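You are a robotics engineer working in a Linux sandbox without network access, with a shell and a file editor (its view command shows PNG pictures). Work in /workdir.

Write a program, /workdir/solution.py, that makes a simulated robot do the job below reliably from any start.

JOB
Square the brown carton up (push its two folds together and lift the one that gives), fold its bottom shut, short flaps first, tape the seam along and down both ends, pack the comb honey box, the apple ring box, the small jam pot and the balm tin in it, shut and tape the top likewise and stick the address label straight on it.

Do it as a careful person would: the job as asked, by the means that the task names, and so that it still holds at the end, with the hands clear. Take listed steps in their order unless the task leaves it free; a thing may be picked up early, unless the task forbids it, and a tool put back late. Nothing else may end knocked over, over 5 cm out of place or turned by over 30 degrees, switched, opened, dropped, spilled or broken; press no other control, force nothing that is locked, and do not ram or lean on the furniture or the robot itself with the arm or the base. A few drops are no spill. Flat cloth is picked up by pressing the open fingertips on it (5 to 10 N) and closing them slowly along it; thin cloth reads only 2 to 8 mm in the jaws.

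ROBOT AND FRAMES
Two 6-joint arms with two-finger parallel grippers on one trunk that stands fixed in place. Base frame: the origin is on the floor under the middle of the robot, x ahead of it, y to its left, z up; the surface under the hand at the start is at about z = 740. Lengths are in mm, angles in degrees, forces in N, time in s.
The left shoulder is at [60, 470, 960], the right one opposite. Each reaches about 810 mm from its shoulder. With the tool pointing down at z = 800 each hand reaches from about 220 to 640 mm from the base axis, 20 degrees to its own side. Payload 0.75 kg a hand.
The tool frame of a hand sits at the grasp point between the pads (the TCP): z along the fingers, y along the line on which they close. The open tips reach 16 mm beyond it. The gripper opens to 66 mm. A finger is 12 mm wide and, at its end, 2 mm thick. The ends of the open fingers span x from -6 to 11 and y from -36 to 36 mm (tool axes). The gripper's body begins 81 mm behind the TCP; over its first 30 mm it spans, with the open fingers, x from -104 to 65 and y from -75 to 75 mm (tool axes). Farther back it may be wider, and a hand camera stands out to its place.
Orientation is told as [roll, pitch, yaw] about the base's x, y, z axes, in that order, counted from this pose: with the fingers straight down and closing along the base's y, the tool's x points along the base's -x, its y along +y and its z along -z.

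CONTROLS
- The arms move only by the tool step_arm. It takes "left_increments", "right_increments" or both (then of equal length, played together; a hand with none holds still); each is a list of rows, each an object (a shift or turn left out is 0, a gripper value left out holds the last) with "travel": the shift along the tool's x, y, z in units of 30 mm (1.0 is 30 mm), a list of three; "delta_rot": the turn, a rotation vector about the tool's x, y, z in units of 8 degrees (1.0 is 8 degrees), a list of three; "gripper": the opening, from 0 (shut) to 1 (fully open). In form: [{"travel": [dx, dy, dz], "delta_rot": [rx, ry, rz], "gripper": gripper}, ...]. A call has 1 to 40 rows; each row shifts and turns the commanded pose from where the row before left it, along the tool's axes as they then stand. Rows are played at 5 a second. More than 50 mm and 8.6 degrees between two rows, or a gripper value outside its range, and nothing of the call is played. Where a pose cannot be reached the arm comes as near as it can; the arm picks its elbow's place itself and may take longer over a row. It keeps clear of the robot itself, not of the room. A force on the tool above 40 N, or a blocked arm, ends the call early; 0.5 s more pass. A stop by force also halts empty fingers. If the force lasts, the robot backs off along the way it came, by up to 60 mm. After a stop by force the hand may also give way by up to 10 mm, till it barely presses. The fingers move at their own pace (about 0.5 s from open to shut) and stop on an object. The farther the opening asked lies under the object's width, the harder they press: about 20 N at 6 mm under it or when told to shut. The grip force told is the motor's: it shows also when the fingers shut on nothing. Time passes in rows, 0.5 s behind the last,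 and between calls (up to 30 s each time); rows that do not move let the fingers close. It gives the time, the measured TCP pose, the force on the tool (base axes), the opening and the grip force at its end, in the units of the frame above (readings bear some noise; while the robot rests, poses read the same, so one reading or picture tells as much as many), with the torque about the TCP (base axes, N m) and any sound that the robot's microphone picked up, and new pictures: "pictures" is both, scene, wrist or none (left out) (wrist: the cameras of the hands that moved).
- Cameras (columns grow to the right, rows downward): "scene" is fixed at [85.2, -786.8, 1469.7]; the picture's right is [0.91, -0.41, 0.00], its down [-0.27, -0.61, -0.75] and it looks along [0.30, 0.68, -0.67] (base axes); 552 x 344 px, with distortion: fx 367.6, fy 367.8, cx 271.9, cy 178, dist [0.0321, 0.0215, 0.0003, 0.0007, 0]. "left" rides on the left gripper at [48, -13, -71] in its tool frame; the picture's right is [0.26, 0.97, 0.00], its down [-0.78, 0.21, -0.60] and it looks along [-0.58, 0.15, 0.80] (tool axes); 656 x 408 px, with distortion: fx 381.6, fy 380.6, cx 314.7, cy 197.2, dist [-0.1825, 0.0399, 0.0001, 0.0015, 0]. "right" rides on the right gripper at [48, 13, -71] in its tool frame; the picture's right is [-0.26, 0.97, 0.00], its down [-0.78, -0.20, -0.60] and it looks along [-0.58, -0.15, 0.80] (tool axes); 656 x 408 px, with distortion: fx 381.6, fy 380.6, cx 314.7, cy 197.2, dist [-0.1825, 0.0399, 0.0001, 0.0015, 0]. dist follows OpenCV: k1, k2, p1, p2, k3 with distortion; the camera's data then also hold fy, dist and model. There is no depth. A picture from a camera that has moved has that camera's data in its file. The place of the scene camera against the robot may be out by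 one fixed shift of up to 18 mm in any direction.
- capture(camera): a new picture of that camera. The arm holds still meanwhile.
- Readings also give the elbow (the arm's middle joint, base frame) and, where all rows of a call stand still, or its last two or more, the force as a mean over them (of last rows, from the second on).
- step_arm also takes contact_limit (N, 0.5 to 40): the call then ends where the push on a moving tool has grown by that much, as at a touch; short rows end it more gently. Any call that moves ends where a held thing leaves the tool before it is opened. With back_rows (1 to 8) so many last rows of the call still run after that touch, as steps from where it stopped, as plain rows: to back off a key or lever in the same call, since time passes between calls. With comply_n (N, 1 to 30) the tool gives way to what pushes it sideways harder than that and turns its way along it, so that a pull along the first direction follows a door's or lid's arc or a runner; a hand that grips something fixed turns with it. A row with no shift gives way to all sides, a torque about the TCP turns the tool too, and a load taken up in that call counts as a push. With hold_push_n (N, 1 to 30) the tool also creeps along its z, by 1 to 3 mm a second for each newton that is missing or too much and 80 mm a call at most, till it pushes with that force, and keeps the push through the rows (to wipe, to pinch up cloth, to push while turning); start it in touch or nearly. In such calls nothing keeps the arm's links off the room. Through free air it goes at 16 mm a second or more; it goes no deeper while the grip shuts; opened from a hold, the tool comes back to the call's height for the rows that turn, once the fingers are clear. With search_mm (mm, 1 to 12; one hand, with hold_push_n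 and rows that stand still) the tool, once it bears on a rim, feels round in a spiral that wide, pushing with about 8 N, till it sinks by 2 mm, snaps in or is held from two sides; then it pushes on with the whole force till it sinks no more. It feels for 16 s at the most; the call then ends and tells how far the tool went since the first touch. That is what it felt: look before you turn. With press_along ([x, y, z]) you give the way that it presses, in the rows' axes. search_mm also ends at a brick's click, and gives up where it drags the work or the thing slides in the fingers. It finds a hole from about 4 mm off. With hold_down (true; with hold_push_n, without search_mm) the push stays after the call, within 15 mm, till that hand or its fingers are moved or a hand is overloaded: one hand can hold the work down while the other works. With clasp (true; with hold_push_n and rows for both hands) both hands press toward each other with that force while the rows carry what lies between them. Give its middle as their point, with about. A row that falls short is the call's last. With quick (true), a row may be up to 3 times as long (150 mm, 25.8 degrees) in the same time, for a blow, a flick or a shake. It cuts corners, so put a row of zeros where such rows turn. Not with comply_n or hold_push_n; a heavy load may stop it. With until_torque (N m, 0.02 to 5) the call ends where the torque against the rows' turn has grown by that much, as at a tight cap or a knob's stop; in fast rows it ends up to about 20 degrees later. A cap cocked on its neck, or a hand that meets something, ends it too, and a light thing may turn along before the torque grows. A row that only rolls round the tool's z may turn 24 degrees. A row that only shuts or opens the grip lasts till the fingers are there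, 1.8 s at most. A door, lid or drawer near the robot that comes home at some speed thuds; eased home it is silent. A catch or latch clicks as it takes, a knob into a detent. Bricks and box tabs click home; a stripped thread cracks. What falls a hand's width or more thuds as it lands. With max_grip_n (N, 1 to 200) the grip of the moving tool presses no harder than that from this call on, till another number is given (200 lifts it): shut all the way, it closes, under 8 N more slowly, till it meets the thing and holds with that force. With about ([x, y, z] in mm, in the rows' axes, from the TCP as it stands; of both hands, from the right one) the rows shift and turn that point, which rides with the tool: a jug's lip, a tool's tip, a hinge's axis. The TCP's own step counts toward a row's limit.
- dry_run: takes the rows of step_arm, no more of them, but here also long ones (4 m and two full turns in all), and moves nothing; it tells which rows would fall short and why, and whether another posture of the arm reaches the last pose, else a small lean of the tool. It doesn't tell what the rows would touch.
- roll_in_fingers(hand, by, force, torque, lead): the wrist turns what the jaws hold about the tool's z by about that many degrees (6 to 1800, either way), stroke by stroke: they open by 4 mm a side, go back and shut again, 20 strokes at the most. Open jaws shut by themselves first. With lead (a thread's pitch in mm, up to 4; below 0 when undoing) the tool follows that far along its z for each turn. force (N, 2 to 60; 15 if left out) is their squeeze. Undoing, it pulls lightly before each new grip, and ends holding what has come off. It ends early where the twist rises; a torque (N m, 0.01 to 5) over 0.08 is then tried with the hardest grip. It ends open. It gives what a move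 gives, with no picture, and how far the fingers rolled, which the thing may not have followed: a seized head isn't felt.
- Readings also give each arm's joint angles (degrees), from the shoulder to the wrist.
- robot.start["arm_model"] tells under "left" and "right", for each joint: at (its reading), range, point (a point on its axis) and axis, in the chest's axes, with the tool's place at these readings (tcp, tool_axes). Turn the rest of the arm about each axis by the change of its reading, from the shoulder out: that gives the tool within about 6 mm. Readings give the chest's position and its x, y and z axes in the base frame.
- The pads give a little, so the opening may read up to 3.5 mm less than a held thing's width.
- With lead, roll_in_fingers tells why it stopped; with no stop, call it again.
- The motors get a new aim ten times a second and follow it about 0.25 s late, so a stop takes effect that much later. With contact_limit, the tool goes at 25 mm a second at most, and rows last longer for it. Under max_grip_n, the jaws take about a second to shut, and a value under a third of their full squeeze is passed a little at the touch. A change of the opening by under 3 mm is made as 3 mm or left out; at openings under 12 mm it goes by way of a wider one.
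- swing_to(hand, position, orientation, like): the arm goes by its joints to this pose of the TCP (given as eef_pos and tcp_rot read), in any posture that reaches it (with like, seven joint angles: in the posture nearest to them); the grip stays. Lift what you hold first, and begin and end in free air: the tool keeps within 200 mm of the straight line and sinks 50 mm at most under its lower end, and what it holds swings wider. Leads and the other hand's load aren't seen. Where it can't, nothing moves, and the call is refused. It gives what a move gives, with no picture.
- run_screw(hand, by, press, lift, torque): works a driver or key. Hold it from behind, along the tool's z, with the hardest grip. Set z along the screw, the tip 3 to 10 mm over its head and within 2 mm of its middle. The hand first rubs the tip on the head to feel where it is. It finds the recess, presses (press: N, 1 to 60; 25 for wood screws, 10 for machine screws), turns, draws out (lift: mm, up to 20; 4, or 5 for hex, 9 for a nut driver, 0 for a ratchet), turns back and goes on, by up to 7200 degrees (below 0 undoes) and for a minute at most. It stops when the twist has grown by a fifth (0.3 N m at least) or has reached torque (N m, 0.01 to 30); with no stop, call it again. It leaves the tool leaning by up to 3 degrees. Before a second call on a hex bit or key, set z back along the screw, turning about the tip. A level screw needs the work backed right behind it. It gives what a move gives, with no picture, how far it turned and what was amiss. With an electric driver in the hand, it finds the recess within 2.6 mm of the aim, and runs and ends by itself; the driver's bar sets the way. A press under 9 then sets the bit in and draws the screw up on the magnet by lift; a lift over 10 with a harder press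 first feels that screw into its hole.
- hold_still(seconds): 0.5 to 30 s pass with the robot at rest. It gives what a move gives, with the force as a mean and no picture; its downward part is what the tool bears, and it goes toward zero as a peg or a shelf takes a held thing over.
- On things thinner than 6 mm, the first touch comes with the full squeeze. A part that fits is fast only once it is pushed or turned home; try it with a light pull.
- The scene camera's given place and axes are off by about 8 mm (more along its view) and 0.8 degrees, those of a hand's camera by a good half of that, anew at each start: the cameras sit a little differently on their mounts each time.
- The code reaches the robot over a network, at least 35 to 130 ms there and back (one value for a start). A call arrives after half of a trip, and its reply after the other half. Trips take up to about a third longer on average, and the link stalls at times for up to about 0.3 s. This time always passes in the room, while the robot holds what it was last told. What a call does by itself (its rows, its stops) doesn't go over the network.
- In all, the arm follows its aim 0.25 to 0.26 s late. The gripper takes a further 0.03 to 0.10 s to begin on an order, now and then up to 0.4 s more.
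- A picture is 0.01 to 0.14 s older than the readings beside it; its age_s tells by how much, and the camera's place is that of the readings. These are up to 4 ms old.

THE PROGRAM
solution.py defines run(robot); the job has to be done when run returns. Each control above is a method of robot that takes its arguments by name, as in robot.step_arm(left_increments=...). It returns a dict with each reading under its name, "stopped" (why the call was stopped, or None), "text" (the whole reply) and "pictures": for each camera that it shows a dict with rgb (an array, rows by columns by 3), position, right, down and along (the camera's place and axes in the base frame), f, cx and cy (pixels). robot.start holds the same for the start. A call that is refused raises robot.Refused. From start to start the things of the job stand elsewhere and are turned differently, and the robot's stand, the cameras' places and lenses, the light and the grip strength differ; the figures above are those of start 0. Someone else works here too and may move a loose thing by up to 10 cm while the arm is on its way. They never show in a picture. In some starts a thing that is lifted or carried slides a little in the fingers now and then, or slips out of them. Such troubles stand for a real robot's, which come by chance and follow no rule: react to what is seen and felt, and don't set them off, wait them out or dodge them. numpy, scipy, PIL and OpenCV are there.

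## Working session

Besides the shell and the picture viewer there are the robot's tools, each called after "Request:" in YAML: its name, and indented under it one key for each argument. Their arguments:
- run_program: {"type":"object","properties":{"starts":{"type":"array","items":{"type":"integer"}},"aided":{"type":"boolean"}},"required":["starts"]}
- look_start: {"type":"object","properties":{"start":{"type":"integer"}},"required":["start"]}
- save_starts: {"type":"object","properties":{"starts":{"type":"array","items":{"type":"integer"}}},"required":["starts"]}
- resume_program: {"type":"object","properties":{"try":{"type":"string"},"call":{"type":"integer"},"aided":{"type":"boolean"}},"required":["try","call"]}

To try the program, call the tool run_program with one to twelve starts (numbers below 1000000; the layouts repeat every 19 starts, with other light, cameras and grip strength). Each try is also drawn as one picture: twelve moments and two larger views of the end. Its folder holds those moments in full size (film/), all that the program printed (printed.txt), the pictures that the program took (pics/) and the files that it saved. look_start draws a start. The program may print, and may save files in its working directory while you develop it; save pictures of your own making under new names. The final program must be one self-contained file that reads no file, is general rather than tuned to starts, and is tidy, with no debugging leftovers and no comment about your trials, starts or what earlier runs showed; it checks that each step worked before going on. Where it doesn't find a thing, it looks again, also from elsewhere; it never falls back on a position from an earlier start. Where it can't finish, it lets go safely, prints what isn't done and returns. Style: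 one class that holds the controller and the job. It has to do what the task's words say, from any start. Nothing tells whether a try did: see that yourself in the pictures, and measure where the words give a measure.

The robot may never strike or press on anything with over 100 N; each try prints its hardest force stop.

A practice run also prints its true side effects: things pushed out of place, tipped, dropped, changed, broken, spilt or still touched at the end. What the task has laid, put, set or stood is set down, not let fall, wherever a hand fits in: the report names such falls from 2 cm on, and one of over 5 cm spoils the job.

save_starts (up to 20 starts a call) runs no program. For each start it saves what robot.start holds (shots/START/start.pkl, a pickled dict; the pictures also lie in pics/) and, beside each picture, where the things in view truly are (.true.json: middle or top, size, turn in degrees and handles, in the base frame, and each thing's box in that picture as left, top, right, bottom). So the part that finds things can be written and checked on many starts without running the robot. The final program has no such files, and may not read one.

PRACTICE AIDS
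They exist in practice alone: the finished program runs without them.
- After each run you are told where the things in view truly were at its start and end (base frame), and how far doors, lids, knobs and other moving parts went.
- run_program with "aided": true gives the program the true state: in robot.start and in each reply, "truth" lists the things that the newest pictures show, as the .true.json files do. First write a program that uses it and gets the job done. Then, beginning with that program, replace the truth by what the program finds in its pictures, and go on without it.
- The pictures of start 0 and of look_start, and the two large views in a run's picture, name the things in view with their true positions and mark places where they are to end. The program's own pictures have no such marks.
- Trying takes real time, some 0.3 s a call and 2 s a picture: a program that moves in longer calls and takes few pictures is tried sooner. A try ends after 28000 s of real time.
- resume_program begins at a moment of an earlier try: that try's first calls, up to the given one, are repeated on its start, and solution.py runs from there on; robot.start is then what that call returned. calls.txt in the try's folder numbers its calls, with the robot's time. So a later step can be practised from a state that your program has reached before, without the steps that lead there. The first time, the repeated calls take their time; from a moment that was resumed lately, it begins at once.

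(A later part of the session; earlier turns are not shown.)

```bash
cd /workdir; cat src/j_turn.py src/h_flaps.py; grep -n "def deck" -A12 src/*.py
```

```text
    # ---------------------------------------------------------------- turning the carton over

    def plan_lay_down(self, place):
        """The roomiest way to clasp the end walls and lay the carton on its back: room, place and each hand's poses.

        The hands stay about square to the walls, since only the fingers' very ends grip card.
        """
        start, end, first_yaw = self.carton.middle, vec(*place, TABLE + 89), self.carton_yaw()

        def clasp(side, roll, hinge, near, angle, gap=-10, up=0):
            share = angle / 90
            turned = turn(Z, first_yaw + (LYING_YAW - first_yaw) * share) @ turn(X, -angle)
            middle = start + (end - start) * share + Z * (up + 50 * sin(2 * angle))
            return tip(middle + turned @ vec(side * (124 + gap), -near, 10), turned @ frame(-side * X, x=Z) @ turn(Z, roll) @ turn(Y, hinge), 56)

        def way(hand, *style):
            poses = ([clasp(*style, 0, 28), clasp(*style, 0, 8), clasp(*style, 0)] + [clasp(*style, angle, up=25) for angle in range(0, 91, 15)]
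                     + [clasp(*style, 90, up=2), clasp(*style, 90, 10), clasp(*style, 90, 30, 15)])
            return self.leeway(**{hand: poses}), poses

        carton = self.things.pop('carton')
        ways = [max((way(hand, side, roll, hinge, near) for roll in range(0, 360, 15) for hinge in (0, -5) for near in (42, 30)), key=lambda way: way[0])
                for hand, side in zip(HANDS, (-1, 1))]
        self.things['carton'] = carton
        return min(ways[0][0], ways[1][0]), end, ways[0][1], ways[1][1]

    def nudge(self, by, hand, heading, pitch):
        """Turn the carton clockwise by some degrees, by a push on that hand's end of its near (left) or far (right) wall."""
        about, height = turn(Z, 180 * (hand == 'right')), self.carton.middle[2] + 51 - TABLE

        def at(out):
            return self.deck(*tip(about @ vec(-105, -89 - out, -height / 3), about @ pointing(heading, pitch), 0))

        self.travel(hand, *at(25))
        self.move(**{hand: [at(-5 - 3.4 * by), at(25)]}, speed=30)
        self.note_carton(self.changed(middle=self.carton.middle + about @ self.carton.axes[:, 2] * 2.4 * by, axes=turn(Z, -by) @ self.carton.axes))

    def turn_carton_to(self, yaw):
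        """Nudge the standing carton round toward a yaw, if possible with the hand that also brings it nearer to its work place."""
        far = (self.carton.middle[:2] - WORK_PLACE) @ self.carton.axes[:2, 2] > 15
        self.perform(self.nudge, [np.clip(self.carton_yaw() - yaw, 5, 14)], HANDS[::-1] if far else HANDS, (20, 30, 10, 40, 0, -20), (45, 30, 60, 75, 90))
        self.locate(*HANDS)

    def lay_down(self):
        """Lay the carton on its back, open end to the robot. False if it had to be turned first."""
        plans = []
        for place in LYING_PLACES:
            plans.append(self.plan_lay_down(place))
            if plans[-1][0] > 6:
                break
        room, end, left, right = max(plans, key=lambda plan: plan[0])
        if room < 3 and self.carton_yaw() > -76:
            self.turn_carton_to(-73)
            return False
        if room < -5:
            raise RuntimeError('there is no room to lay the carton down')
        self.travel('left', *left[0])
        self.travel('right', *right[0])
        self.move(left[1], right[1], speed=60, rest=1)
        self.settle(*HANDS)
        self.move(left[2], right[2], speed=25, rest=1)
        self.move(left[3:-3], right[3:-3], speed=70, spin=24)
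        self.move(left[-3], right[-3], speed=30, rest=1)
        self.move(left[-2:], right[-2:], speed=40)
        self.note_carton(self.shape(end, turn(Z, LYING_YAW), 90, [[0] * 4, [90] * 4]))
        return True

    # ---------------------------------------------------------------- shutting the flaps

    @staticmethod
    def on_flap(heading, angle, out, along=0.):
        """A spot on the outside of the upper flap that folds toward heading, out from its crease, in the deck's frame."""
        reach, height = (87, 0) if heading % 180 else (122, -4)
        return turn(Z, heading) @ vec(out * sin(angle) - 2 * cos(angle) - reach, along, out * cos(angle) + 2 * sin(angle) + height)

    def crease_short_flaps(self, left_skew, right_skew):
        """Fold both short flaps in by pressing on their edges, which hardly shoves the carton."""
        def both(angle, press):
            slope, overlap = (np.interp(angle, (20, 40, 55, 70, 100), row) for row in ((-16, 0, 15, 25, 33), (26, 24, 22, 20, 18)))
            return [self.deck(*ski(self.on_flap(heading, angle, FLAP, askew) - press * Z, turn(Z, heading) @ turn(Y, slope) @ Z, heading + askew, 40, overlap))
                    for heading, askew in ((0, left_skew), (180, right_skew))]

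        for hand, pose in zip(HANDS, both(0, -35)):
            self.travel(hand, *pose)
        self.move(*both(0, -6))
        self.move_both([both(angle, press) for angle, press in ((0, 7), (8, 9), (16, 9), (25, 9), (40, 9), (55, 8), (70, 7), (82, 6), (94, 6))], speed=45)
        self.move_both([both(angle, -4) for angle in (80, 65, 50)] + [both(50, -70)], speed=90)
        self.note_carton(self.with_flaps(0, 47, 0, 47))

    def shut_flaps(self, left_skew, right_skew):
        """Hold both short flaps down, lever the front flap over them, fold the back flap, and keep the left hand on the seam."""
        def left(spot, press, pitch, opening=0, roll=0, skew=left_skew):
            return self.deck(*tip(spot - press * Z, pointing(skew, pitch, roll), opening, (8, 0, 17)))

        def corner(heading, angle, press, aside=0):
            roll = np.interp(angle, (16, 40, 55), (20, 8, 0))
            spot = self.on_flap(heading + 90, angle, FLAP, 117) - turn(Z, heading) @ vec(0, aside, press)
            return self.deck(*ski(spot, turn(Z, heading) @ turn(X, roll) @ turn(Y, -5) @ Z, heading + (right_skew if heading else left_skew), 0, 58))

        def lever(spot, press, pitch=68, opening=OPEN):
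            return self.deck(*tip(spot - press * Z, pointing(-90, pitch, 90), opening, (3, -opening / 2 - 1, 17)))

        def shorts(angle, press):
            return (left(self.on_flap(0, angle, np.interp(angle, (50, 90), (48, 31)), 30), press, 31, skew=max(left_skew, -12)),
                    lever(self.on_flap(180, angle, 62, 68), press))

        for hand, pose in zip(HANDS, shorts(45, -75)):
            self.travel(hand, *pose)
        self.move(*shorts(45, -5), speed=90)
        self.move_both([shorts(angle, press) for angle, press in ((60, 2), (75, 6), (90, 10))], speed=50)
        self.move(right=[lever(vec(60, -out, -2), 9, 68, opening) for out, opening in ((76, 56), (83, 46), (85, 38))], speed=25)
        self.move(right=[lever(vec(60, -85, -2), 9, pitch, opening) for pitch, opening in ((65, 30), (61, 22), (56, 14))], speed=25, spin=12)
        self.move(right=lever(vec(60, -85, -2), 9, 38, 14), spin=15)
        self.move([left(vec(-88, 30, 0), -75, 25, skew=max(left_skew, -12)), corner(0, 44, -25)], speed=90)
        self.move([corner(0, 44, -3), corner(0, 44, 12)], speed=40)
        self.move(right=[lever(vec(60, -out, up), 0, pitch, 44) for out, up, pitch in ((70, 0, 40), (35, 22, 50), (-5, 55, 62), (-20, 95, 76))], speed=70)
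        self.move([corner(0, 60, 14), corner(0, 75, 14), corner(0, 90, 14, 14)], speed=50)
        self.move(left(vec(-100, -50, 2), 22, 26, 0, 15), speed=50)
        self.note_carton(self.with_flaps(90, 90, 0, 90))
        self.travel('right', *corner(180, 0, -35))
        self.move(right=corner(180, 0, -6))
        self.move(right=[corner(180, angle, 15) for angle in (0, 8, 16, 25, 35, 45)], speed=45)
        self.move(right=[corner(180, 60, 13), corner(180, 75, 11), corner(180, 90, 10, 6)], speed=45)
        self.move([left(vec(-90, -14, 2), 12, 30, 0, 22), left(vec(-80, 0, 2), 14, 30, 28, 22), left(vec(-80, 0, 2), 32, 30, 28)], speed=40)
        self.shift('right', 90 * Z)
        self.shift('left', 90 * Z, speed=70)
        self.note_carton(self.with_flaps(*SPRUNG))

    def fold_flaps(self):
        """True once the long flaps lie over the short ones. They spring half open again till they are taped."""
        self.insist(self.set_upright)
        if self.carton.flaps[0, 1::2].min() < 30:
            self.perform(self.crease_short_flaps, LEFT_SKEWS, RIGHT_SKEWS)
            self.locate(*HANDS)
        self.perform(self.shut_flaps, LEFT_SKEWS, RIGHT_SKEWS)
        self.locate(*HANDS, or_else=[self.with_flaps(front, 55, back, 55) for front, back in ((0, 0), (50, 0))])
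        return self.carton.flaps[0].min() > 35
src/g_stand.py:4:    def deck(self, position, axes, opening=None):
src/g_stand.py-5-        """A pose from the standing carton's frame: x to its right, y to its back, z up from the upper long creases."""
src/g_stand.py-6-        turned = np.column_stack([self.carton.axes[:, 0], self.carton.axes[:, 2], Z])
src/g_stand.py-7-        return self.carton.middle + 51 * Z + turned @ position, turned @ axes, opening
src/g_stand.py-8-
src/g_stand.py-9-    def plan_stand_up(self):
src/g_stand.py-10-        """The roomiest way to stand the lying carton on its far end by its upper near flap: room, poses and the carton after it."""
src/g_stand.py-11-        middle, axes, square = self.carton.middle, self.carton.axes, self.carton.square
src/g_stand.py-12-        standing = turn(Z, WORK_YAW) @ turn(X, -90)
src/g_stand.py-13-        slant = 85 * vec(cos(square), 0, sin(square))
src/g_stand.py-14-        pinch = vec(0, -112, slant[2] + 2)
src/g_stand.py-15-        foot = 53 if self.carton.flaps[1].min() > 80 else 136
src/g_stand.py-16-        corners = np.vstack([block((-120, 120), (-136, foot), [0]) + side * (slant + 3 * Z) for side in (-1, 1)])
```

```bash
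cd /workdir; cat src/g_stand.py; cat dev/mon.py; cat dev/mk.py; cat dev/e45.py; cat dev/e33.py
```

```text
    # ---------------------------------------------------------------- standing the carton up

    def deck(self, position, axes, opening=None):
        """A pose from the standing carton's frame: x to its right, y to its back, z up from the upper long creases."""
        turned = np.column_stack([self.carton.axes[:, 0], self.carton.axes[:, 2], Z])
        return self.carton.middle + 51 * Z + turned @ position, turned @ axes, opening

    def plan_stand_up(self):
        """The roomiest way to stand the lying carton on its far end by its upper near flap: room, poses and the carton after it."""
        middle, axes, square = self.carton.middle, self.carton.axes, self.carton.square
        standing = turn(Z, WORK_YAW) @ turn(X, -90)
        slant = 85 * vec(cos(square), 0, sin(square))
        pinch = vec(0, -112, slant[2] + 2)
        foot = 53 if self.carton.flaps[1].min() > 80 else 136
        corners = np.vstack([block((-120, 120), (-136, foot), [0]) + side * (slant + 3 * Z) for side in (-1, 1)])
        end = vec(*WORK_PLACE, TABLE + foot) + standing @ (85 * Z - slant)

        def way(pitch, swing):
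            grasp, tilted = frame(turn(Z, swing) @ Y, x=turn(Z, swing) @ X), axes @ turn(X, -pitch)
            poses = [(middle + axes @ pinch + 11 * Z - back * (tilted @ grasp)[:, 2], tilted @ grasp, OPEN) for back in (60, 0)]
            for share in np.linspace(0, 1, 7):
                turned, centre = blend(tilted, standing, share), middle + (end - middle) * share
                centre[2] = TABLE + 25 * np.sqrt(share) - (corners @ turned.T)[:, 2].min()
                poses.append((centre + turned @ pinch, turned @ grasp, 0))
            return poses + [(end + standing @ pinch - 2 * Z, standing @ grasp, 0)]

        best = -np.inf, None
        for swing, pitch in itertools.product((0, 15, -15, 30, -30, -38, -45), (8, 15, 22, 27)):
            if best[0] < 10:
                poses = way(pitch, swing)
                best = max(best, (self.leeway(None, poses, ['carton']) - max(0, pitch - 22), poses), key=lambda option: option[0])
        return *best, self.changed(middle=end, axes=standing)

    def stand_up(self):
        """Stand the lying carton up, and keep hold of its flap."""
        room, poses, standing = self.plan_stand_up()
        if room < -12:
            raise RuntimeError('there is no room to stand the carton up')
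        self.park('left')
        self.travel('right', *poses[0])
        self.move(right=poses[1], speed=70)
        self.move(right=[(*poses[1][:2], 30), (*poses[2][:2], 16)], speed=60)
        self.grip('right', 0)
        self.move(right=poses[3:-1], speed=90, spin=25)
        self.move(right=poses[-1], speed=35, rest=2)
        self.note_carton(standing)

    def take_by_flap(self, side, tilt):
        """Pinch the standing carton's far or near flap from above."""
        def at(up):
            slant = vec(cos(self.carton.square), sin(self.carton.square), 0)
            return self.deck(side * 87 * slant + (61 + up) * Z, frame(-Z, x=X) @ turn(Y, tilt), OPEN)

        self.travel('right', *at(70))
        self.move(right=at(0), speed=70)
        self.grip('right', 0)

    def hold_upright(self, sides):
        """True if the carton stands and the right hand holds it by a long flap on one of these sides."""
        before = self.carton
        if before.axes[2, 2] > .5:
            self.stand_up()
        else:
            self.perform(self.take_by_flap, sides, (0, 15, -15, 30, -30))
        if self.opening('right') > 1:
            return True
        self.release_flap(before, self.shape(np.r_[WORK_PLACE, before.middle[2]], before.axes, before.square, before.flaps))
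        return False

    def release_flap(self, *or_else):
        self.grip('right', 40)
        position, axes = self.goal_pose('right')
        self.move(right=max(((position + 65 * Z + along * self.carton.axes[:, 0], axes) for along in (0, 30, 60, 90)),
                            key=lambda pose: min(8, self.leeway(right=pose, touch=['carton']))), speed=70)
        self.locate(*HANDS, or_else=or_else)

    def square_up(self):
        """While the right hand holds the back, push the front past square so that it springs back to square."""
        first = self.carton.square
        middle = self.carton.middle + 85 * self.carton.axes @ vec(cos(first), 0, sin(first) - 1)

        def push(square, off=0):
            return tip(middle + self.carton.axes @ vec(-124 - 150 * cos(square) - off, -14, 85 - 150 * sin(square)), pointing(-90, 25), 0)

        self.travel('left', *push(first - 8, 25))
        self.move([push(square) for square in (80, 95, 110, 125)], speed=70, rest=5)
        self.move([push(square) for square in (110, 95, 88)] + [push(88, 30)], speed=60)
        self.shift('left', vec(0, 60, 60))
        self.note_carton(self.changed(middle=middle, square=90))

    def misplaced(self, slack):
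        """How many times the slack, in mm and thirds of a degree, the standing carton is off its work place."""
        return max(np.linalg.norm(self.carton.middle[:2] - WORK_PLACE), 3 * abs(self.carton_yaw() - WORK_YAW)) / slack

    def straighten(self, *slacks):
        """Slide the carton, which the right hand holds by a flap, till it is within the slack of its work place."""
        for slack in slacks:
            self.locate('left')
            if self.misplaced(slack) < 1:
                break
            carton, (position, axes) = self.carton, self.goal_pose('right')
            middle, turned = vec(*WORK_PLACE, carton.middle[2]), turn(Z, WORK_YAW - self.carton_yaw())
            self.move(right=(middle + turned @ (position - carton.middle), turned @ axes), speed=30, spin=10, rest=2)
            self.note_carton(self.changed(middle=middle, axes=turned @ carton.axes))

    def set_upright(self):
        """True once the open carton stands square on its work place."""
        lying, skewed = self.carton.axes[2, 2] > .5, self.carton.square < 78
        if lying or skewed or self.misplaced(17) > 1:
            if not self.hold_upright([1] if skewed else (-1, 1)):
                return False
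            if skewed and not lying:
                self.straighten(45)
            if skewed:
                self.square_up()
            self.straighten(7, 11)
            self.release_flap()
        return self.carton.square >= 78 and self.misplaced(17) <= 1
def tape_signs(s, shots):
    r = np.ones(16) if fake() else CartonJob.tape_signs(s, shots); print('  tape', ' '.join('-' if np.isnan(x) else f'{100 * x:.0f}' for x in r)); return r
def label_on_carton(s, shots):
    r = (1, 0) if fake() else CartonJob.label_on_carton(s, shots); t = s.T.get('address label'); m, R = tcarton(s)[:2]
    print('  label', np.round(r, 2), 'true', t and ((s.true(t['centre']) - m) @ R).round(), t and wrap(t['yaw'] + s.gyaw - np.degrees(np.arctan2(R[1, 0], R[0, 0])), 90), t and t['tilt']); return r
def still_there(s, name, hand):
    if fake(): return True
    r = CartonJob.still_there(s, name, hand)
    if not r: print(f'  #{s.robot.n} not there:', name)
    return r
def gun_in_hand(s):
    if fake(): return
    s.look('scene', 'right'); t = s.T['red tape gun']; p, R = s.pose('right'); G = R @ GUN_GRIP[1].T
    print('  gun in hand', (GUN_GRIP[0] + (s.true(t['centre']) - p) @ G).round(), (GUN_GRIP[0] + (s.true(t['handles'][0]) - p) @ G).round(), 'g', s.opening('right'), 'old' * (t['_n'] != s.robot.n))
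def take_gun(s):
    r = CartonJob.take_gun(s)
    if r: gun_in_hand(s)
    return r
def put_gun_down(s): gun_in_hand(s); CartonJob.put_gun_down(s)
def deckof(s):
    m, R = tcarton(s)[:2]; u = R[:, 0]; return m + 51 * Z, np.column_stack([u, np.cross(Z, u), Z])
def truegun(s):
    from scipy.optimize import least_squares
    t = s.T['red tape gun']; c = s.true(t['centre']); h = s.true(t['handles'][0]); tp, tR = s.pose('right'); G0 = tR @ s.in_hand[1].T
    def f(r):
        G = turn(r, 1) @ G0
        return np.r_[c + G @ vec(-94, -17, 0) - h, 1.5 * (np.degrees(np.arccos(np.clip(G[2, 2], -1, 1))) - t['tilt']), .1 * r]
    return c, turn(least_squares(f, np.zeros(3)).x, 1) @ G0
def aim_gun(s):
    if fake(): s.fit_gun = lambda shots: GUN_GRIP
    s.fits = []; r = CartonJob.aim_gun(s)
    if fake(): del s.fit_gun
    elif r and 'red tape gun' in s.T:
        c, G = truegun(s); o, D = deckof(s); p, R = s.pose('right'); o2, D2 = s.deck(0 * Z, np.eye(3))[:2]
        print(f'  #{s.robot.n} aim', (s.in_hand[0] - GUN_GRIP[0]).round(), turn_vector(s.in_hand[1] @ GUN_GRIP[1].T).round(), 'seen', ((p + R @ ((ROLLER - s.in_hand[0]) @ s.in_hand[1]) - o2) @ D2).round(), 'true', ((c + G @ ROLLER - o) @ D).round(), s.carton.flaps[0].round())
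    else: print(f'  #{s.robot.n} aim', r, s.fits)
    return r
def stand_up(s):
    CartonJob.stand_up(s); print(f'  #{s.robot.n} stood g', s.opening('right'))
def roll(s, *spots, **k):
    if s.rehearsal: return CartonJob.roll(s, *spots, **k)
    r = CartonJob.roll(s, *spots, **k)
    if fake(): return ['rip'] * 3 + ['snap'] * (spots[-1][0] < -100)
    (p, R), (p0, R0) = s.pose('right'), s.goal_pose('right'); a = (ROLLER - s.in_hand[0]) @ s.in_hand[1]
    s.lags = getattr(s, 'lags', '') + ' ' + ','.join(f'{x:.0f}' for x in (p + R @ a - p0 - R0 @ a) @ s.deck(Z, np.eye(3))[1]) + ''.join(x[0] for x in r).replace('s', 'S')
    if spots[-1][1] >= 130: print('  lags', s.lags); s.lags = ''
    return r
def stow(s, name, *a):
    r = CartonJob.stow(s, name, *a)
    if not fake(): s.look('scene', 'right'); t = s.T[name]; m, R = tcarton(s)[:2]; print(f'  #{s.robot.n} stowed', name, r, ((s.true(t['centre']) - m) @ R).round(), 'tilt', t['tilt'])
    return r
def drag(s, name, spot, shift, spin=0, **k): r = CartonJob.drag(s, name, spot, shift, spin, **k); print(f'  #{s.robot.n} drag', name, spot.round(), shift.round(), round(spin), r, 'from', s.carton.middle[:2].round(), round(s.carton_yaw())); return r
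def carry(s, name, plan): print(f'  #{s.robot.n} carry', name, round(plan[0]), plan[1:]); return CartonJob.carry(s, name, plan)
def keeps(s, hand, name):
    if name == 'tape gun' and not fake() and s.T['red tape gun']['_n'] == s.robot.n and s.pose('right')[0][2] < 900:
        t = s.T['red tape gun']; p, R = s.pose('right'); G = R @ GUN_GRIP[1].T; print('  keeps', *[(GUN_GRIP[0] + (s.true(x) - p) @ G).round() for x in (t['centre'], t['handles'][0])])
    r = CartonJob.keeps(s, hand, name)
    if not r: print(f'  #{s.robot.n} LOST', name)
    return r
for f in (keeps, aim_gun, stand_up, tape_signs, label_on_carton, still_there, take_gun, put_gun_down, roll, stow, drag, carry): setattr(Dev, f.__name__, f)
def marked(*names):
    for n in names:
        def f(s, *a, _n=n, _f=getattr(Dev, n), **k):
            r = _f(s, *a, **k)
            if not s.rehearsal: s.mark(next(_n + x for x in ('', '2', '3', '4', '5', '6', '7', '8', '9', 'x') if _n + x not in s.marks or x == 'x'))
            return r
        f.__name__ = n; setattr(Dev, n, f)
def setup(s, crutch=True):
    s.show = ''; s.quiet = True; s.crutch = crutch; marked('lay_gun_ready', 'open_up', 'set_upright', 'fold_flaps', 'aim_gun', 'run_tape', 'lay_down', 'pack_good', 'take_label')
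if fake():
    def grip(s, h, o, **k):
        f = traceback.extract_stack()[-2].name
        return CartonJob.grip(s, h, {'grip_gun': 22, 'pick': 50}.get(f, o) if o == 0 else o, **k)
    Dev.grip = grip; Dev.has = Dev.keeps = lambda *a: True
    Dev.opening = lambda s, h: max(2.5, CartonJob.opening(s, h))
    Dev.feel_down = lambda s, *h: [TABLE] * len(h)
import sys, pickle, base64, glob
core = ''.join(open(f).read() for f in sorted(glob.glob('/workdir/src/*.py')))
open('/workdir/dev/core.py', 'w').write(core)
if len(sys.argv) == 1: sys.exit()
if sys.argv[1] == 'final':
    open('/workdir/solution.py', 'w').write(core); sys.exit()
src = core + open('/workdir/dev/devkit.py').read() + '\n' + ''.join(open(f).read() for f in sys.argv[1].split(','))
states = {}
for r, name in zip(sys.argv[2::2], sys.argv[3::2]):
    d = sorted(glob.glob(f'/workdir/runs/{r}'))[0]; m = pickle.load(open(d + '/log.pkl', 'rb'))['marks'][name]
    print(d, 'call', pickle.loads(m)['_n']); states[int(d.split('start')[-1].split('_')[0])] = base64.b64encode(m).decode()
if states: src += '\nSTATE = %r.get(startno())\n' % states
compile(src, 's', 'exec')
open('/workdir/solution.py', 'w').write(src)
def gunstate(s):
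    t = s.T['red tape gun']; c = s.true(t['centre']); h = s.true(t['handles'][0]); return f"true c{c.round()} h{h.round()} yaw{t['yaw']} tilt{t['tilt']}" + ' old' * (s.robot.n - t['_n'] > 1)
def recover_gun(s):
    if fake(): s.note('tape gun', s.places['tape gun']); s.flips = getattr(s, 'flips', 0) + 1; return s.flips % 2 == 0 or s.perform(s.turn_gun_over, (20, 0, 35, -20), (0, 180), (80, 60, 100, 40))
    shots = s.search('tape gun', look='gun handle'); p = s.places['tape gun']; h = vec(*p[:2], 0) + turn(Z, p[2]) @ vec(-94, -17, 0)
    a = CartonJob.sight(s, 'gun handle', shots, p)[0]; score, place = CartonJob.sight(s, 'tape gun', shots, p); t = s.T['red tape gun']
    print(f'  #{s.robot.n} recover handle {a:.2f} normal {score:.2f}', p.round(), 'h', h[:2].round(), gunstate(s))
    if score > .65 and t['tilt'] < 20: s.note('tape gun', place); return True
    if t['tilt'] < 20: print('  CRUTCH normal'); s.note('tape gun', s.tplace('tape gun')); return True
    if score > .65: print('  CRUTCH not normal')
    s.perform(s.turn_gun_over, (20, 0, 35, -20), (0, 180), (80, 60, 100, 40)); return False
def sight(s, name, shots, near=None):
    return CartonJob.sight(s, name, shots, near) if name == 'gun handle' else sight0(s, name, shots, near)
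def turn_gun_over(s, *a):
    if s.rehearsal: return CartonJob.turn_gun_over(s, *a)
    grip0 = Dev.grip; seen = []
    def grip(s, h, o, **k):
        if o > 60 and not fake(): s.look('scene', 'right'); seen.append(f'| g{s.opening(h):.0f} ' + gunstate(s))
        r = grip0(s, h, 22 if fake() and o == 0 else o, **k); seen.append(f'g{s.opening(h):.1f}'); return r
    s.grip = lambda *a, **k: grip(s, *a, **k)
    try: CartonJob.turn_gun_over(s, *a)
    finally: del s.grip; print(f'  #{s.robot.n} turned', a, *seen)
sight0 = Dev.sight; Dev.sight = sight; Dev.recover_gun = recover_gun; Dev.turn_gun_over = turn_gun_over
def drop(s, kind, rng):
    s.insist(s.take_gun); opts = []
    for _ in range(600):
        yaw = rng.uniform(-180, 180); c = vec(rng.uniform(360, 470), rng.uniform(-640, -540), TABLE + (rng.uniform(85, 125) if kind < 2 else rng.uniform(250, 380)))
        G = turn(Z, yaw) @ (turn(X, 90) @ turn(Z, 5), turn(X, -90) @ turn(Z, -15), turn(Y, rng.uniform(40, 100)) @ turn(X, rng.uniform(-30, 30)))[kind]
        pose = c + G @ GUN_GRIP[0], G @ GUN_GRIP[1], 0
        if s.leeway(right=pose) > 12: opts.append(pose)
    for pose in opts[:5]:
        try: s.travel('right', *pose, rest=2)
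        except RuntimeError: continue
        s.grip('right', OPEN); s.load['right'] = []; s.shift('right', 50 * Z - 50 * pose[1][:, 2]); s.in_hand = None; print(f'  #{s.robot.n} dropped', kind)
        s.things['tape gun'] = [block((280, 560), (-750, -450), (740, 900))]; s.park('right'); s.things.pop('tape gun'); s.insist(s.recover_gun); return
    print('no drop', kind, len(opts)); s.put_gun_down()
def games(s):
    rng = np.random.default_rng(startno()); s.park(*HANDS)
    for kind in ((-1, 0, 2), (1, 2, 0), (2, 1, -1))[startno() % 3]:
        try:
            if kind < 0: s.search('tape gun'); s.perform(s.turn_gun_over, (20, 0, 35, -20), (0, 180), (80, 60, 100, 40)); s.insist(s.recover_gun)
            else: drop(s, kind, rng)
        except RuntimeError as e: print('GAME FAILED', kind, e); return
    s.put_gun_back(); print('  gun back', gunstate(s), s.gun_home.round())
def bring_ends_in_reach(s):
    q = inverse('right', *s.roller(-144, 18, 38)[:2]); print(f'  #{s.robot.n} reach', s.carton.middle[:2].round(), round(s.carton_yaw()), q is not None and round(q[2]))
    if startno() == 123 and not hasattr(s, 'shoved'): s.shoved = 1; s.perform(s.shove, (0, -20, 20), (30, 45, 60, 75)); s.locate(*HANDS)
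    CartonJob.bring_ends_in_reach(s)
Dev.bring_ends_in_reach = bring_ends_in_reach
def exp(s):
    setup(s, False)
    if STATE: games(s)
    elif startno() in (114, 119, 132): steps(s)
    else:
        steps(s, last='square_carton')
        try: steps(s, 'shut_and_tape_bottom', 'shut_and_tape_bottom')
        except RuntimeError as e: print('FAILED', e); s.let_go()
        games(s)
    s.let_go()
def exp(s):
    setup(s, False); steps(s); s.let_go()
```

```bash
cd /workdir; cat dev/devkit.py; cat dev/try.sh; cat dev/t76.py; cat dev/ed.py; cat dev/flow.py
```

```text
import pickle, base64, os, time, traceback
np.set_printoptions(precision=1, suppress=True, linewidth=220)
def print(*a):
    with open('out.txt', 'a') as f: f.write(re.sub(r'(?<=\S) +', ' ', ' '.join(str(x) for x in a)).replace('[ ', '[').replace('. ', ' ').replace('.]', ']') + '\n')
def startno(): return int(os.getcwd().split('start')[-1].split('_')[0].split('/')[0])
def cs(a): return np.cos(np.radians(a))
def sn(a): return np.sin(np.radians(a))
def RPY(*a): return Rotation.from_euler('xyz', a, degrees=True).as_matrix() @ TOOL_DOWN
class Proxy:
    def __init__(s, robot): s.r = robot; s.start = robot.start; s.Refused = robot.Refused; s.n = 0; s.log = []; s.T = {}; s.note(robot.start, 'start', {}, 0); s.job = None
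    def note(s, rep, name, kw, inc=1):
        s.n += inc
        for t in rep.get('truth') or []: s.T[t['name'].replace('brown carton ', '')] = {**t, '_n': s.n}
        s.log.append(dict(n=s.n, call=name, kw={k: (len(v) if k.endswith('ments') else v) for k, v in kw.items()}, rep={k: v for k, v in rep.items() if k not in ('pictures', 'truth', 'arm_model')}, T=dict(s.T)))
        for c, p in (rep.get('pictures') or {}).items(): cv2.imwrite(f'c{s.n:03d}_{c}.png', p['rgb'][..., ::-1])
        return rep
    def __getattr__(s, name): return lambda **kw: s.note(getattr(s.r, name)(**kw), name, kw)
class Dev(CartonJob):
    show = ''; gyaw = 0; gauge = np.zeros(3)
    def __init__(s, robot):
        s.shots = []; s.marks = {}
        if not STATE: super().__init__(Proxy(robot))
        else:
            s.robot = Proxy(robot)
            st = pickle.loads(base64.b64decode(STATE)); s.robot.n = st.pop('_n'); s.robot.T = {**{k: {**t, '_n': -1} for k, t in st.pop('_T').items()}, **s.robot.T}; s.__dict__.update(st)
            s.reading.update(robot.start); s.__dict__.setdefault('load', {h: [] for h in HANDS}); s.__dict__.setdefault('in_hand', None); s.rehearsal = None; s.sounds = []
            s.stand = s.boxes([block(*part) for part in STAND])
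    @property
    def T(s): return s.robot.T
    def mark(s, name):
        st = {k: v for k, v in s.__dict__.items() if k not in ('robot', 'shots', 'marks', 'reading', 'tc')}
        st['reading'] = {k: v for k, v in s.reading.items() if k not in ('pictures', 'truth', 'arm_model', 'text')}
        s.marks[name] = pickle.dumps({**st, '_n': s.robot.n, '_T': s.T}); print(f'== {name} #{s.robot.n} {s.reading["clock"]:.0f}s cpu{time.process_time():.0f}')
    def develop(s, *a):
        s.shots.append(dict(args=(a[0], {**a[1], 'rgb': None}, *a[2:]), n=s.robot.n, T=dict(s.T))); return super().develop(*a)
    def W(s):
        c = [(T['_n'], 180 - T['now'] if k == 'back wall' else T['now']) for k, T in s.T.items() if k.endswith(' wall')]
        return 65.4 if fake() and max(c)[1] > 132 else round(max(c)[1], 1)
    def status(s):
        T = s.T; o = ''
        if 'C' in s.show and 'brown carton' in T: t = T['brown carton']; m, R = s.tc()[:2]; o += f"C{m.round().astype(int)} y{np.degrees(np.arctan2(R[1, 0], R[0, 0])):.0f} t{np.degrees(np.arccos(np.abs(R[2]).max())):.0f} W{s.W():.0f} "
        if 'G' in s.show and 'red tape gun' in T: t = T['red tape gun']; o += f"G{t['centre']} y{t['yaw']} t{t['tilt']} h{t['handles'][0]} "
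        for e in ('bottom', 'top'):
            if e[0] in s.show: o += e[0] + '[' + ' '.join(f"{w[0]}{T[f'{w} {e} flap']['now']:.0f}" for w in ('left', 'right', 'front', 'back') if f'{w} {e} flap' in T) + '] '
        return o
    def anchor(s, h):
        s.why = s.reading.get('stopped') or ' '.join(l[30:] for l in s.reading['text'].split('\n') if 'out of reach' in l) or getattr(s, 'why', None); super().anchor(h)
    def play(s, tracks, **kw):
        if s.rehearsal: return s.rehearse_rows(tracks)
        s.why = None; n0 = len(s.robot.log); ok = super().play(tracks, **kw); s.why = s.why or next((x["rep"]["stopped"][8:60] for x in s.robot.log[n0:] if x["rep"].get("stopped")), None); L = s.reading; o = f"#{s.robot.n} {L['clock']:.0f}s "
        s.robot.log[-1].update(aim=dict(s.aim), goal=dict(s.goal), drift=dict(s.drift), trim=dict(s.trim), offset=dict(s.offset), tracks={h: np.array([t[0] for t in tr]) for h, tr in tracks.items()})
        for h in tracks:
            p = s.pose(h)[0]; o += f"{h[0].upper()}{p.round().astype(int)} e{(p - s.goal_pose(h)[0]).round().astype(int)} F{s.force(h).round().astype(int)} g{s.opening(h):.0f} "
        o = ' '.join((o + (s.status() if kw.get('pictures') else '')).replace('.0,', ',').replace('.0]', ']').replace('.0 ', ' ').split()).replace('[ ', '[')
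        extra = [l for l in L['text'].split('\n') if any(w in l for w in ('short', 'sound', 'clear of', 'slid', 'left the'))]
        if ok and getattr(s, 'quiet', 0) and not extra and not (s.why and 'held thing' not in s.why): return ok
        print(o + (f" STOP {s.why[:110]}" if s.why else '') + (' ' + ' '.join(extra)[:160] if extra else '')); return ok
    def calibrate(s, shots):
        c = super().calibrate(shots); t = s.T.get('brown carton')
        if t and c is not None: s.gyaw = c[2] - t['yaw']; s.gauge = vec(*c[:2], 0) - turn(Z, s.gyaw) @ vec(*t['centre'][:2], 0)
        print('flat', c); return c
    def tplace(s, name):
        t = s.T.get({'tape gun': 'red tape gun', 'label feeder': 'address label'}.get(name, name))
        if not t: return None
        p = np.r_[s.true(t['centre'])[:2], t['yaw'] + s.gyaw + 90 * (name in ('label feeder', 'leaflet'))]
        return p - 107 * turn(Z, p[2])[:, 0] * (name == 'leaflet')
    def sight(s, name, shots, near=None):
        if fake(): return 1, s.places[name].copy()
        score, p = super().sight(name, shots, near); t = s.tplace(name); e = None if t is None else np.r_[(p - t)[:2], wrap((p - t)[2], 180) * (name not in ('balm tin', 'small jam pot'))]
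        if score < .55 or (e is not None and np.abs(e).max() > (25 if name == 'leaflet' else 4.5)) or not getattr(s, 'quiet', 0): print(f'  #{s.robot.n} find {name} {score:.2f}', p.round(), 'err', None if e is None else e.round())
        return score, p
    def true(s, p): return turn(Z, s.gyaw) @ vec(*p) + s.gauge
    def tpose(s, name): t = s.T[name]; return s.true(t['centre']), turn(Z, t['yaw'] + s.gyaw)
    def tc(s):
        """true carton: middle, axes, square, flaps"""
        T = s.T; sides = ('front', 'right', 'back', 'left'); sq = s.W()
        fl = np.array([[T.get(f'{w} {e} flap', {}).get('now', 0) for w in sides] for e in ('bottom', 'top')])
        so = s.carton_solids(vec(0, 0, 0), np.eye(3), sq, fl); names = [n for w in sides for n in ('brown carton' if w == 'front' else w + ' wall', w + ' bottom flap', w + ' top flap')]
        for back in (0, 1, 2, 3, 5, 99):
            top = max(T[n]['_n'] for n in names if n in T); use = [(x.mean(0), s.true(T[n]['centre'])) for n, x in zip(names, so) if n in T and T[n]['_n'] >= top - back]
            if len(use) > 3: break
        a, b = map(np.array, zip(*use)); R = Rotation.align_vectors(b - b.mean(0), a - a.mean(0))[0].as_matrix()
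        return b.mean(0) - R @ a.mean(0), R, sq, fl
    def pc(s):
        m, R, sq, fl = s.tc(); s.things['carton'] = s.carton_solids(m, R, sq, fl); print(f'   carton {m.round()} yaw {np.degrees(np.arctan2(R[1, 0], R[0, 0])):.1f} v {R[:, 1].round(2).tolist()} sq {sq} flaps(f r b l) {fl.round().astype(int).tolist()}'); return m, R, sq, fl
    def best_style(s, action, *c, **k):
        t = time.process_time(); r = super().best_style(action, *c, **k); print(f'  {action.__name__} room {r[0]:.0f} {[x for x in r[1] if np.isscalar(x)]}') if (r[0] < 6 or not getattr(s, 'quiet', 0)) and traceback.extract_stack()[-2].name == 'perform' else 0; return r
    def go(s, left=None, right=None, **kw):
        s.move_joints(*[None if t is None else [inverse(h, *w[:2]) for w in (t if isinstance(t, list) else [t])] for h, t in zip(HANDS, (left, right))], **kw)
    def peek(s, h, eye, target, up=None, off=10):
        best = None; d = unit(vec(*target) - eye)
        for a in range(0, 360, 10):
            R = frame(d, y=vec(.01, .02, 1)) @ turn(Z, a) @ turn(X, -off) @ s.mount[h][1].T; q = inverse(h, eye - R @ s.mount[h][0], R)
            if joint_margin(q) > 6:
                c = np.abs(q - s.goal[h])[3:].sum() + 4 * max(0, 900 - min(x[:, 2].min() for x in s.hand_solids(h, q, 66)))
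                if best is None or c < best[0]: best = c, q
        if best is None: return print('no view')
        s.move_joints(**{h: best[1]}, opening=OPEN); return s.look(h)[0]
    def dump(s):
        pickle.dump(dict(log=s.robot.log, marks=s.marks, shots=s.shots, mount=s.mount, balance=s.balance, offset=s.offset, mount_error=s.mount_error), open('log.pkl', 'wb'))
STATE = None
def run(robot):
    s = Dev(robot)
    try: exp(s)
    except Exception: print(traceback.format_exc()[-1200:])
    finally: s.dump()

def fake(): return 'fake' in os.getcwd()
def why(s, **poses):
    o = {}; B = []
    for h, p in poses.items():
        q = inverse(h, *p[:2])
        if q is None: o[h] = None; continue
        b = s.arm_balls(h, q, (p[2] if len(p) > 2 and p[2] is not None else s.opening(h))); B.append(b)
        o[h] = dict(q=q.round().astype(int).tolist(), stand=round(s.gap(b, s.stand) - 38), **{k: (round(s.gap(b[:8], s.boxes(v))), round(s.gap(b[8:], s.boxes(v)))) for k, v in s.things.items() if s.gap(b, s.boxes(v)) < 30})
    if len(B) == 2: d = np.linalg.norm(B[0][:, None, :3] - B[1][None, :, :3], axis=2) - B[0][:, 3:] - B[1][:, 3]; o['apart'] = round(d.min()), tuple(int(x) for x in np.unravel_index(d.argmin(), d.shape))
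    print(o)
def tcarton(s):
    m, R, sq, fl = s.tc()
    if abs(R[2, 1]) > .8:
        u = R[:, 0] * (1 if R[1, 0] < 0 else -1)
        if R[1, 0] > 0: fl = fl[:, [2, 3, 0, 1]]
        if R[2, 1] > 0: fl = fl[::-1][:, [2, 1, 0, 3]]; sq = 180 - sq
        u = unit(u * (1, 1, 0)); R = np.column_stack([u, -Z, np.cross(Z, u)])
    return m, R, sq, fl
def fit_carton(s, shots, guess):
    if fake(): return 999, 999, guess
    r = CartonJob.fit_carton(s, shots, guess); s.fits = getattr(s, 'fits', []) + [r[:2]]; return r
def locate(s, *a, **k):
    s.fits = []; old = s.carton
    try: shots = CartonJob.locate(s, *a, **k); o = ''
    except RuntimeError as e:
        if not getattr(s, 'crutch', 0) or 'should be' not in str(e): print(s.fits); raise
        shots = []; o = 'LOST'
    c = s.carton; o += f'  #{s.robot.n} carton {c.middle[:2].round().astype(int)} y{s.carton_yaw():.0f} sq{c.square:.0f} ' + ' '.join(f'{a}/{b}' for a, b in s.fits)
    if 'brown carton' in s.T and not fake():
        m, R, sq, fl = tcarton(s); e = np.r_[c.middle - m, wrap(s.carton_yaw() - np.degrees(np.arctan2(R[1, 0], R[0, 0]))), c.square - sq]
        if np.abs(e).max() > 3.5: o += f' err{e.round().astype(int)}'
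        if np.abs(fl - c.flaps).max() > 8 or ((fl > 8) & (fl < 86)).any(): o += f' {c.flaps[0].round().astype(int)} true{fl.round().astype(int).ravel()}'
        if getattr(s, 'crutch', 0) and (np.abs(e).max() > 9 or 'LOST' in o): s.note_carton(s.shape(m, R, sq, np.where(fl > 85, 90, fl))); o += ' CRUTCH'
    print(' '.join(o.split()).replace('[ ', '[')); return shots
Dev.fit_carton = fit_carton; Dev.locate = locate
def marked(*names):
    for n in names:
        def f(s, *a, _n=n, **k):
            r = getattr(CartonJob, _n)(s, *a, **k)
            if not s.rehearsal: s.mark(next(_n + x for x in ('', '2', '3', '4', '5', '6', '7', '8', '9', 'x') if _n + x not in s.marks or x == 'x'))
            return r
        f.__name__ = n; setattr(Dev, n, f)
STEPS = ['square_carton', 'shut_and_tape_bottom', 'turn_carton_over', 'pack_goods', 'shut_and_tape_top', 'put_gun_back', 'label_carton']
def steps(s, first=STEPS[0], last=STEPS[-1]):
    for n in STEPS[STEPS.index(first):STEPS.index(last) + 1]: getattr(s, n)(); s.mark(n)
def trace(s, *names):
    """carton pose after each move"""
    base = CartonJob.move
    def move(s, *a, **k):
        if s.rehearsal or names and not any(f.name in names for f in traceback.extract_stack()): return base(s, *a, **k)
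        q = s.quiet; r = base(s, *a, **k); s.look('scene'); m, R, sq, fl = s.tc(); u = R[:, 0] * -np.sign(R[1, 0]); line = next(f.lineno for f in traceback.extract_stack()[::-1] if f.name not in ('move', 'move_both', 'shift', 'roll', '<lambda>'))
        print(f' #{s.robot.n}', m.round().astype(int), f'{np.degrees(np.arctan2(u[1], u[0])):.1f} sq{sq:.0f}', fl[int(R[2, 1] > 0)].round().astype(int), *[h[0] + str((s.pose(h)[0] - s.goal_pose(h)[0]).round().astype(int)) + f'{np.linalg.norm(s.force(h)):.0f}N' for h in HANDS]); return r
    Dev.move = move
Dev.trace = trace
#!/bin/bash
# try.sh eN.py run mark [-v]: build from a mark and dry-run offline
cd /workdir/dev; o=$(python3 mk.py $1 "$2" $3) || exit; echo $o; python3 fake.py "$2" ${o##* } $4 | grep -v '^$'
from lib import *
# true roller path during taping, from the truth in each reply
from scipy.optimize import least_squares
for d in sorted(glob.glob('/workdir/runs/' + sys.argv[1])):
    D = pickle.load(open(d + '/log.pkl', 'rb')); o = ''
    for x in D['log']:
        T = x['T']; t = T.get('red tape gun'); r = x['rep']
        if not t or t['_n'] != x['n'] or 'right' not in x.get('tracks', []) or t['tilt'] < 70 or t['centre'][2] > 1075: continue
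        a, b = T['left wall'], T['right wall']; u = unit(vec(*b['centre']) - a['centre']); org = (vec(*a['centre']) + b['centre']) / 2 + 51 * Z; Dk = np.column_stack([u, np.cross(Z, u), Z])
        c, h = [(vec(*p) - org) @ Dk for p in (t['centre'], t['handles'][0])]; lean = np.degrees(np.arctan2(c[0] - h[0], h[2] - c[2])) - np.degrees(np.arctan2(17, 94))
        G = turn(Y, -lean) @ frame(-Y, x=-Z); o += f" {(c + G @ ROLLER).round().astype(int)}l{lean:.0f}g{r['right_grip_width']}" + ''.join(w[0] for w in (r.get('heard') or '').split(', ') if w)
    print(d[-11:], re.sub(' +', ' ', o).replace('[ ', '['))
def sub(p, *pairs):
    p = '/workdir/src/' + p; s = open(p).read()
    for a, b in zip(pairs[::2], pairs[1::2]):
        assert a in s, (p, a); s = s.replace(a, b)
    open(p, 'w').write(s)
def cut(p, a, b, new):
    p = '/workdir/src/' + p; s = open(p).read(); i = s.index(a); j = s.index(b, i + 1) if b else len(s)
    open(p, 'w').write(s[:i] + new + s[j:])
"""whole flow on the kinematic mock, per layout"""
import os; os.environ['OMP_NUM_THREADS'] = '1'
from mock import *
from multiprocessing import Pool
class Flow(Mock):
    def __init__(s, k):
        super().__init__(); s.jump = False; s.in_hand = None; s.places = {}; s.out = []; L = LAY[k]; s.mount = load('054_start18')['mount']
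        s.goal = {h: vec(*SURVEY[h][-1]) for h in HANDS}; s.table = np.float32([[215, -830], [900, -830], [900, 420], [215, 420]])
        for n in [n for n in PATTERNS if n != 'gun handle']:
            t = L.get({'tape gun': 'red tape gun', 'label feeder': 'address label'}.get(n, n))
            if t is None: t = dict(centre=[450, -620, 0], yaw=0) if n == 'tape gun' else dict(centre=[740, -280, 0], yaw=-90)
            p = np.r_[t['centre'][:2], t['yaw'] + 90 * (n in ('label feeder', 'leaflet'))]; s.note(n, p - 107 * turn(Z, p[2])[:, 0] * (n == 'leaflet'))
        s.note_carton(s.lying(*L['brown carton']['centre'][:2], L['brown carton']['yaw'], 2)); s.gun_home = None
    def look(s, *a): return []
    def shot(s, n): return None
    def sight(s, name, shots, near=None): return 1, s.places[name].copy()
    def drag(s, n, p, d, *a, **k): r = super().drag(n, p, d, *a, **k); s.out.append(f"drag:{n}{d.round()}{np.round(a)}{'' if r else 'NO'}"); return r
    def opening(s, h): return max(2.5, super().opening(h))
    def fit_gun(s, shots): return GUN_GRIP
    def roll(s, *a, **k): super().roll(*a, **k); return ['rip'] * 3 + ['snap'] * (a[-1][0] < -100)
    def feel_down(s, *h):
        r = s.rehearsal; s.rehearsal = True; o = super().feel_down(*h); s.rehearsal = r; return o
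    def fit_carton(s, shots, guess): return 999, 999, guess
    def nudge(s, *a):
        if not s.rehearsal: s.out.append('nudge')
        super().nudge(*a)
    def slide_gun(s, p):
        if np.abs(s.places['tape gun'] - p).max() > 12: s.out.append(f'slide{p.round().astype(int)}')
        return super().slide_gun(p)
    def pose(s, h): return s.goal_pose(h)
    def has(s, *a): return True
    def keeps(s, *a): return True
    def tape_signs(s, shots): return np.ones(16)
    def find_things(s): return True
    def label_on_carton(s, shots): return 1, 0
    def view(s, h, *a):
        r = super().view(h, *a)
        if not r: s.out.append(f'noview:{h}')
        return r
    def grip(s, h, o, **k): return super().grip(h, 22 if o == 0 and sys._getframe(1).f_code.co_name == 'grip_gun' else o, **k)
    def best_style(s, action, *c, **k):
        r = super().best_style(action, *c, **k)
        if r[0] < 3 and sys._getframe(1).f_code.co_name == 'perform': s.out.append(f'{action.__name__}={r[0]:.0f}')
        return r
def one(k):
    cv2.setNumThreads(1); s = Flow(k); t = time.process_time()
    for n in ['square_carton', 'shut_and_tape_bottom', 'turn_carton_over', 'pack_goods', 'shut_and_tape_top', 'put_gun_back', 'label_carton'][:int(os.environ.get('N', 7))]:
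        try: getattr(s, n)()
        except RuntimeError as e: s.out.append(f'FAIL {n} {e} {[f.name for f in traceback.extract_tb(e.__traceback__)][2:5]}'); break
        w = ' '.join(x for x in s.worst().split() if int(x.split('=')[-1].split('@')[0]) < -1) if False else s.worst2()
        if w: s.out.append(f'[{n}: {w}]')
    return f'{k}: ' + ' '.join(s.out) + f' {time.process_time() - t:.0f}s'
def worst2(s):
    import re
    return ' '.join(f'{a.strip()}={b}@{c}' for a, b, c in re.findall(r'([^=]+)=(-?\d+)@(\S+)', s.worst()) if int(b) < -4 * ('apart' in a) and not any(x in c for x in ('pick', 'take_', '_gun', 'set_down', 'drag', 'still')))
Flow.worst2 = worst2
if __name__ == '__main__':
    for o in Pool(2).imap(one, [int(a) for a in sys.argv[1:]] or range(19)): print(o, flush=True)
```

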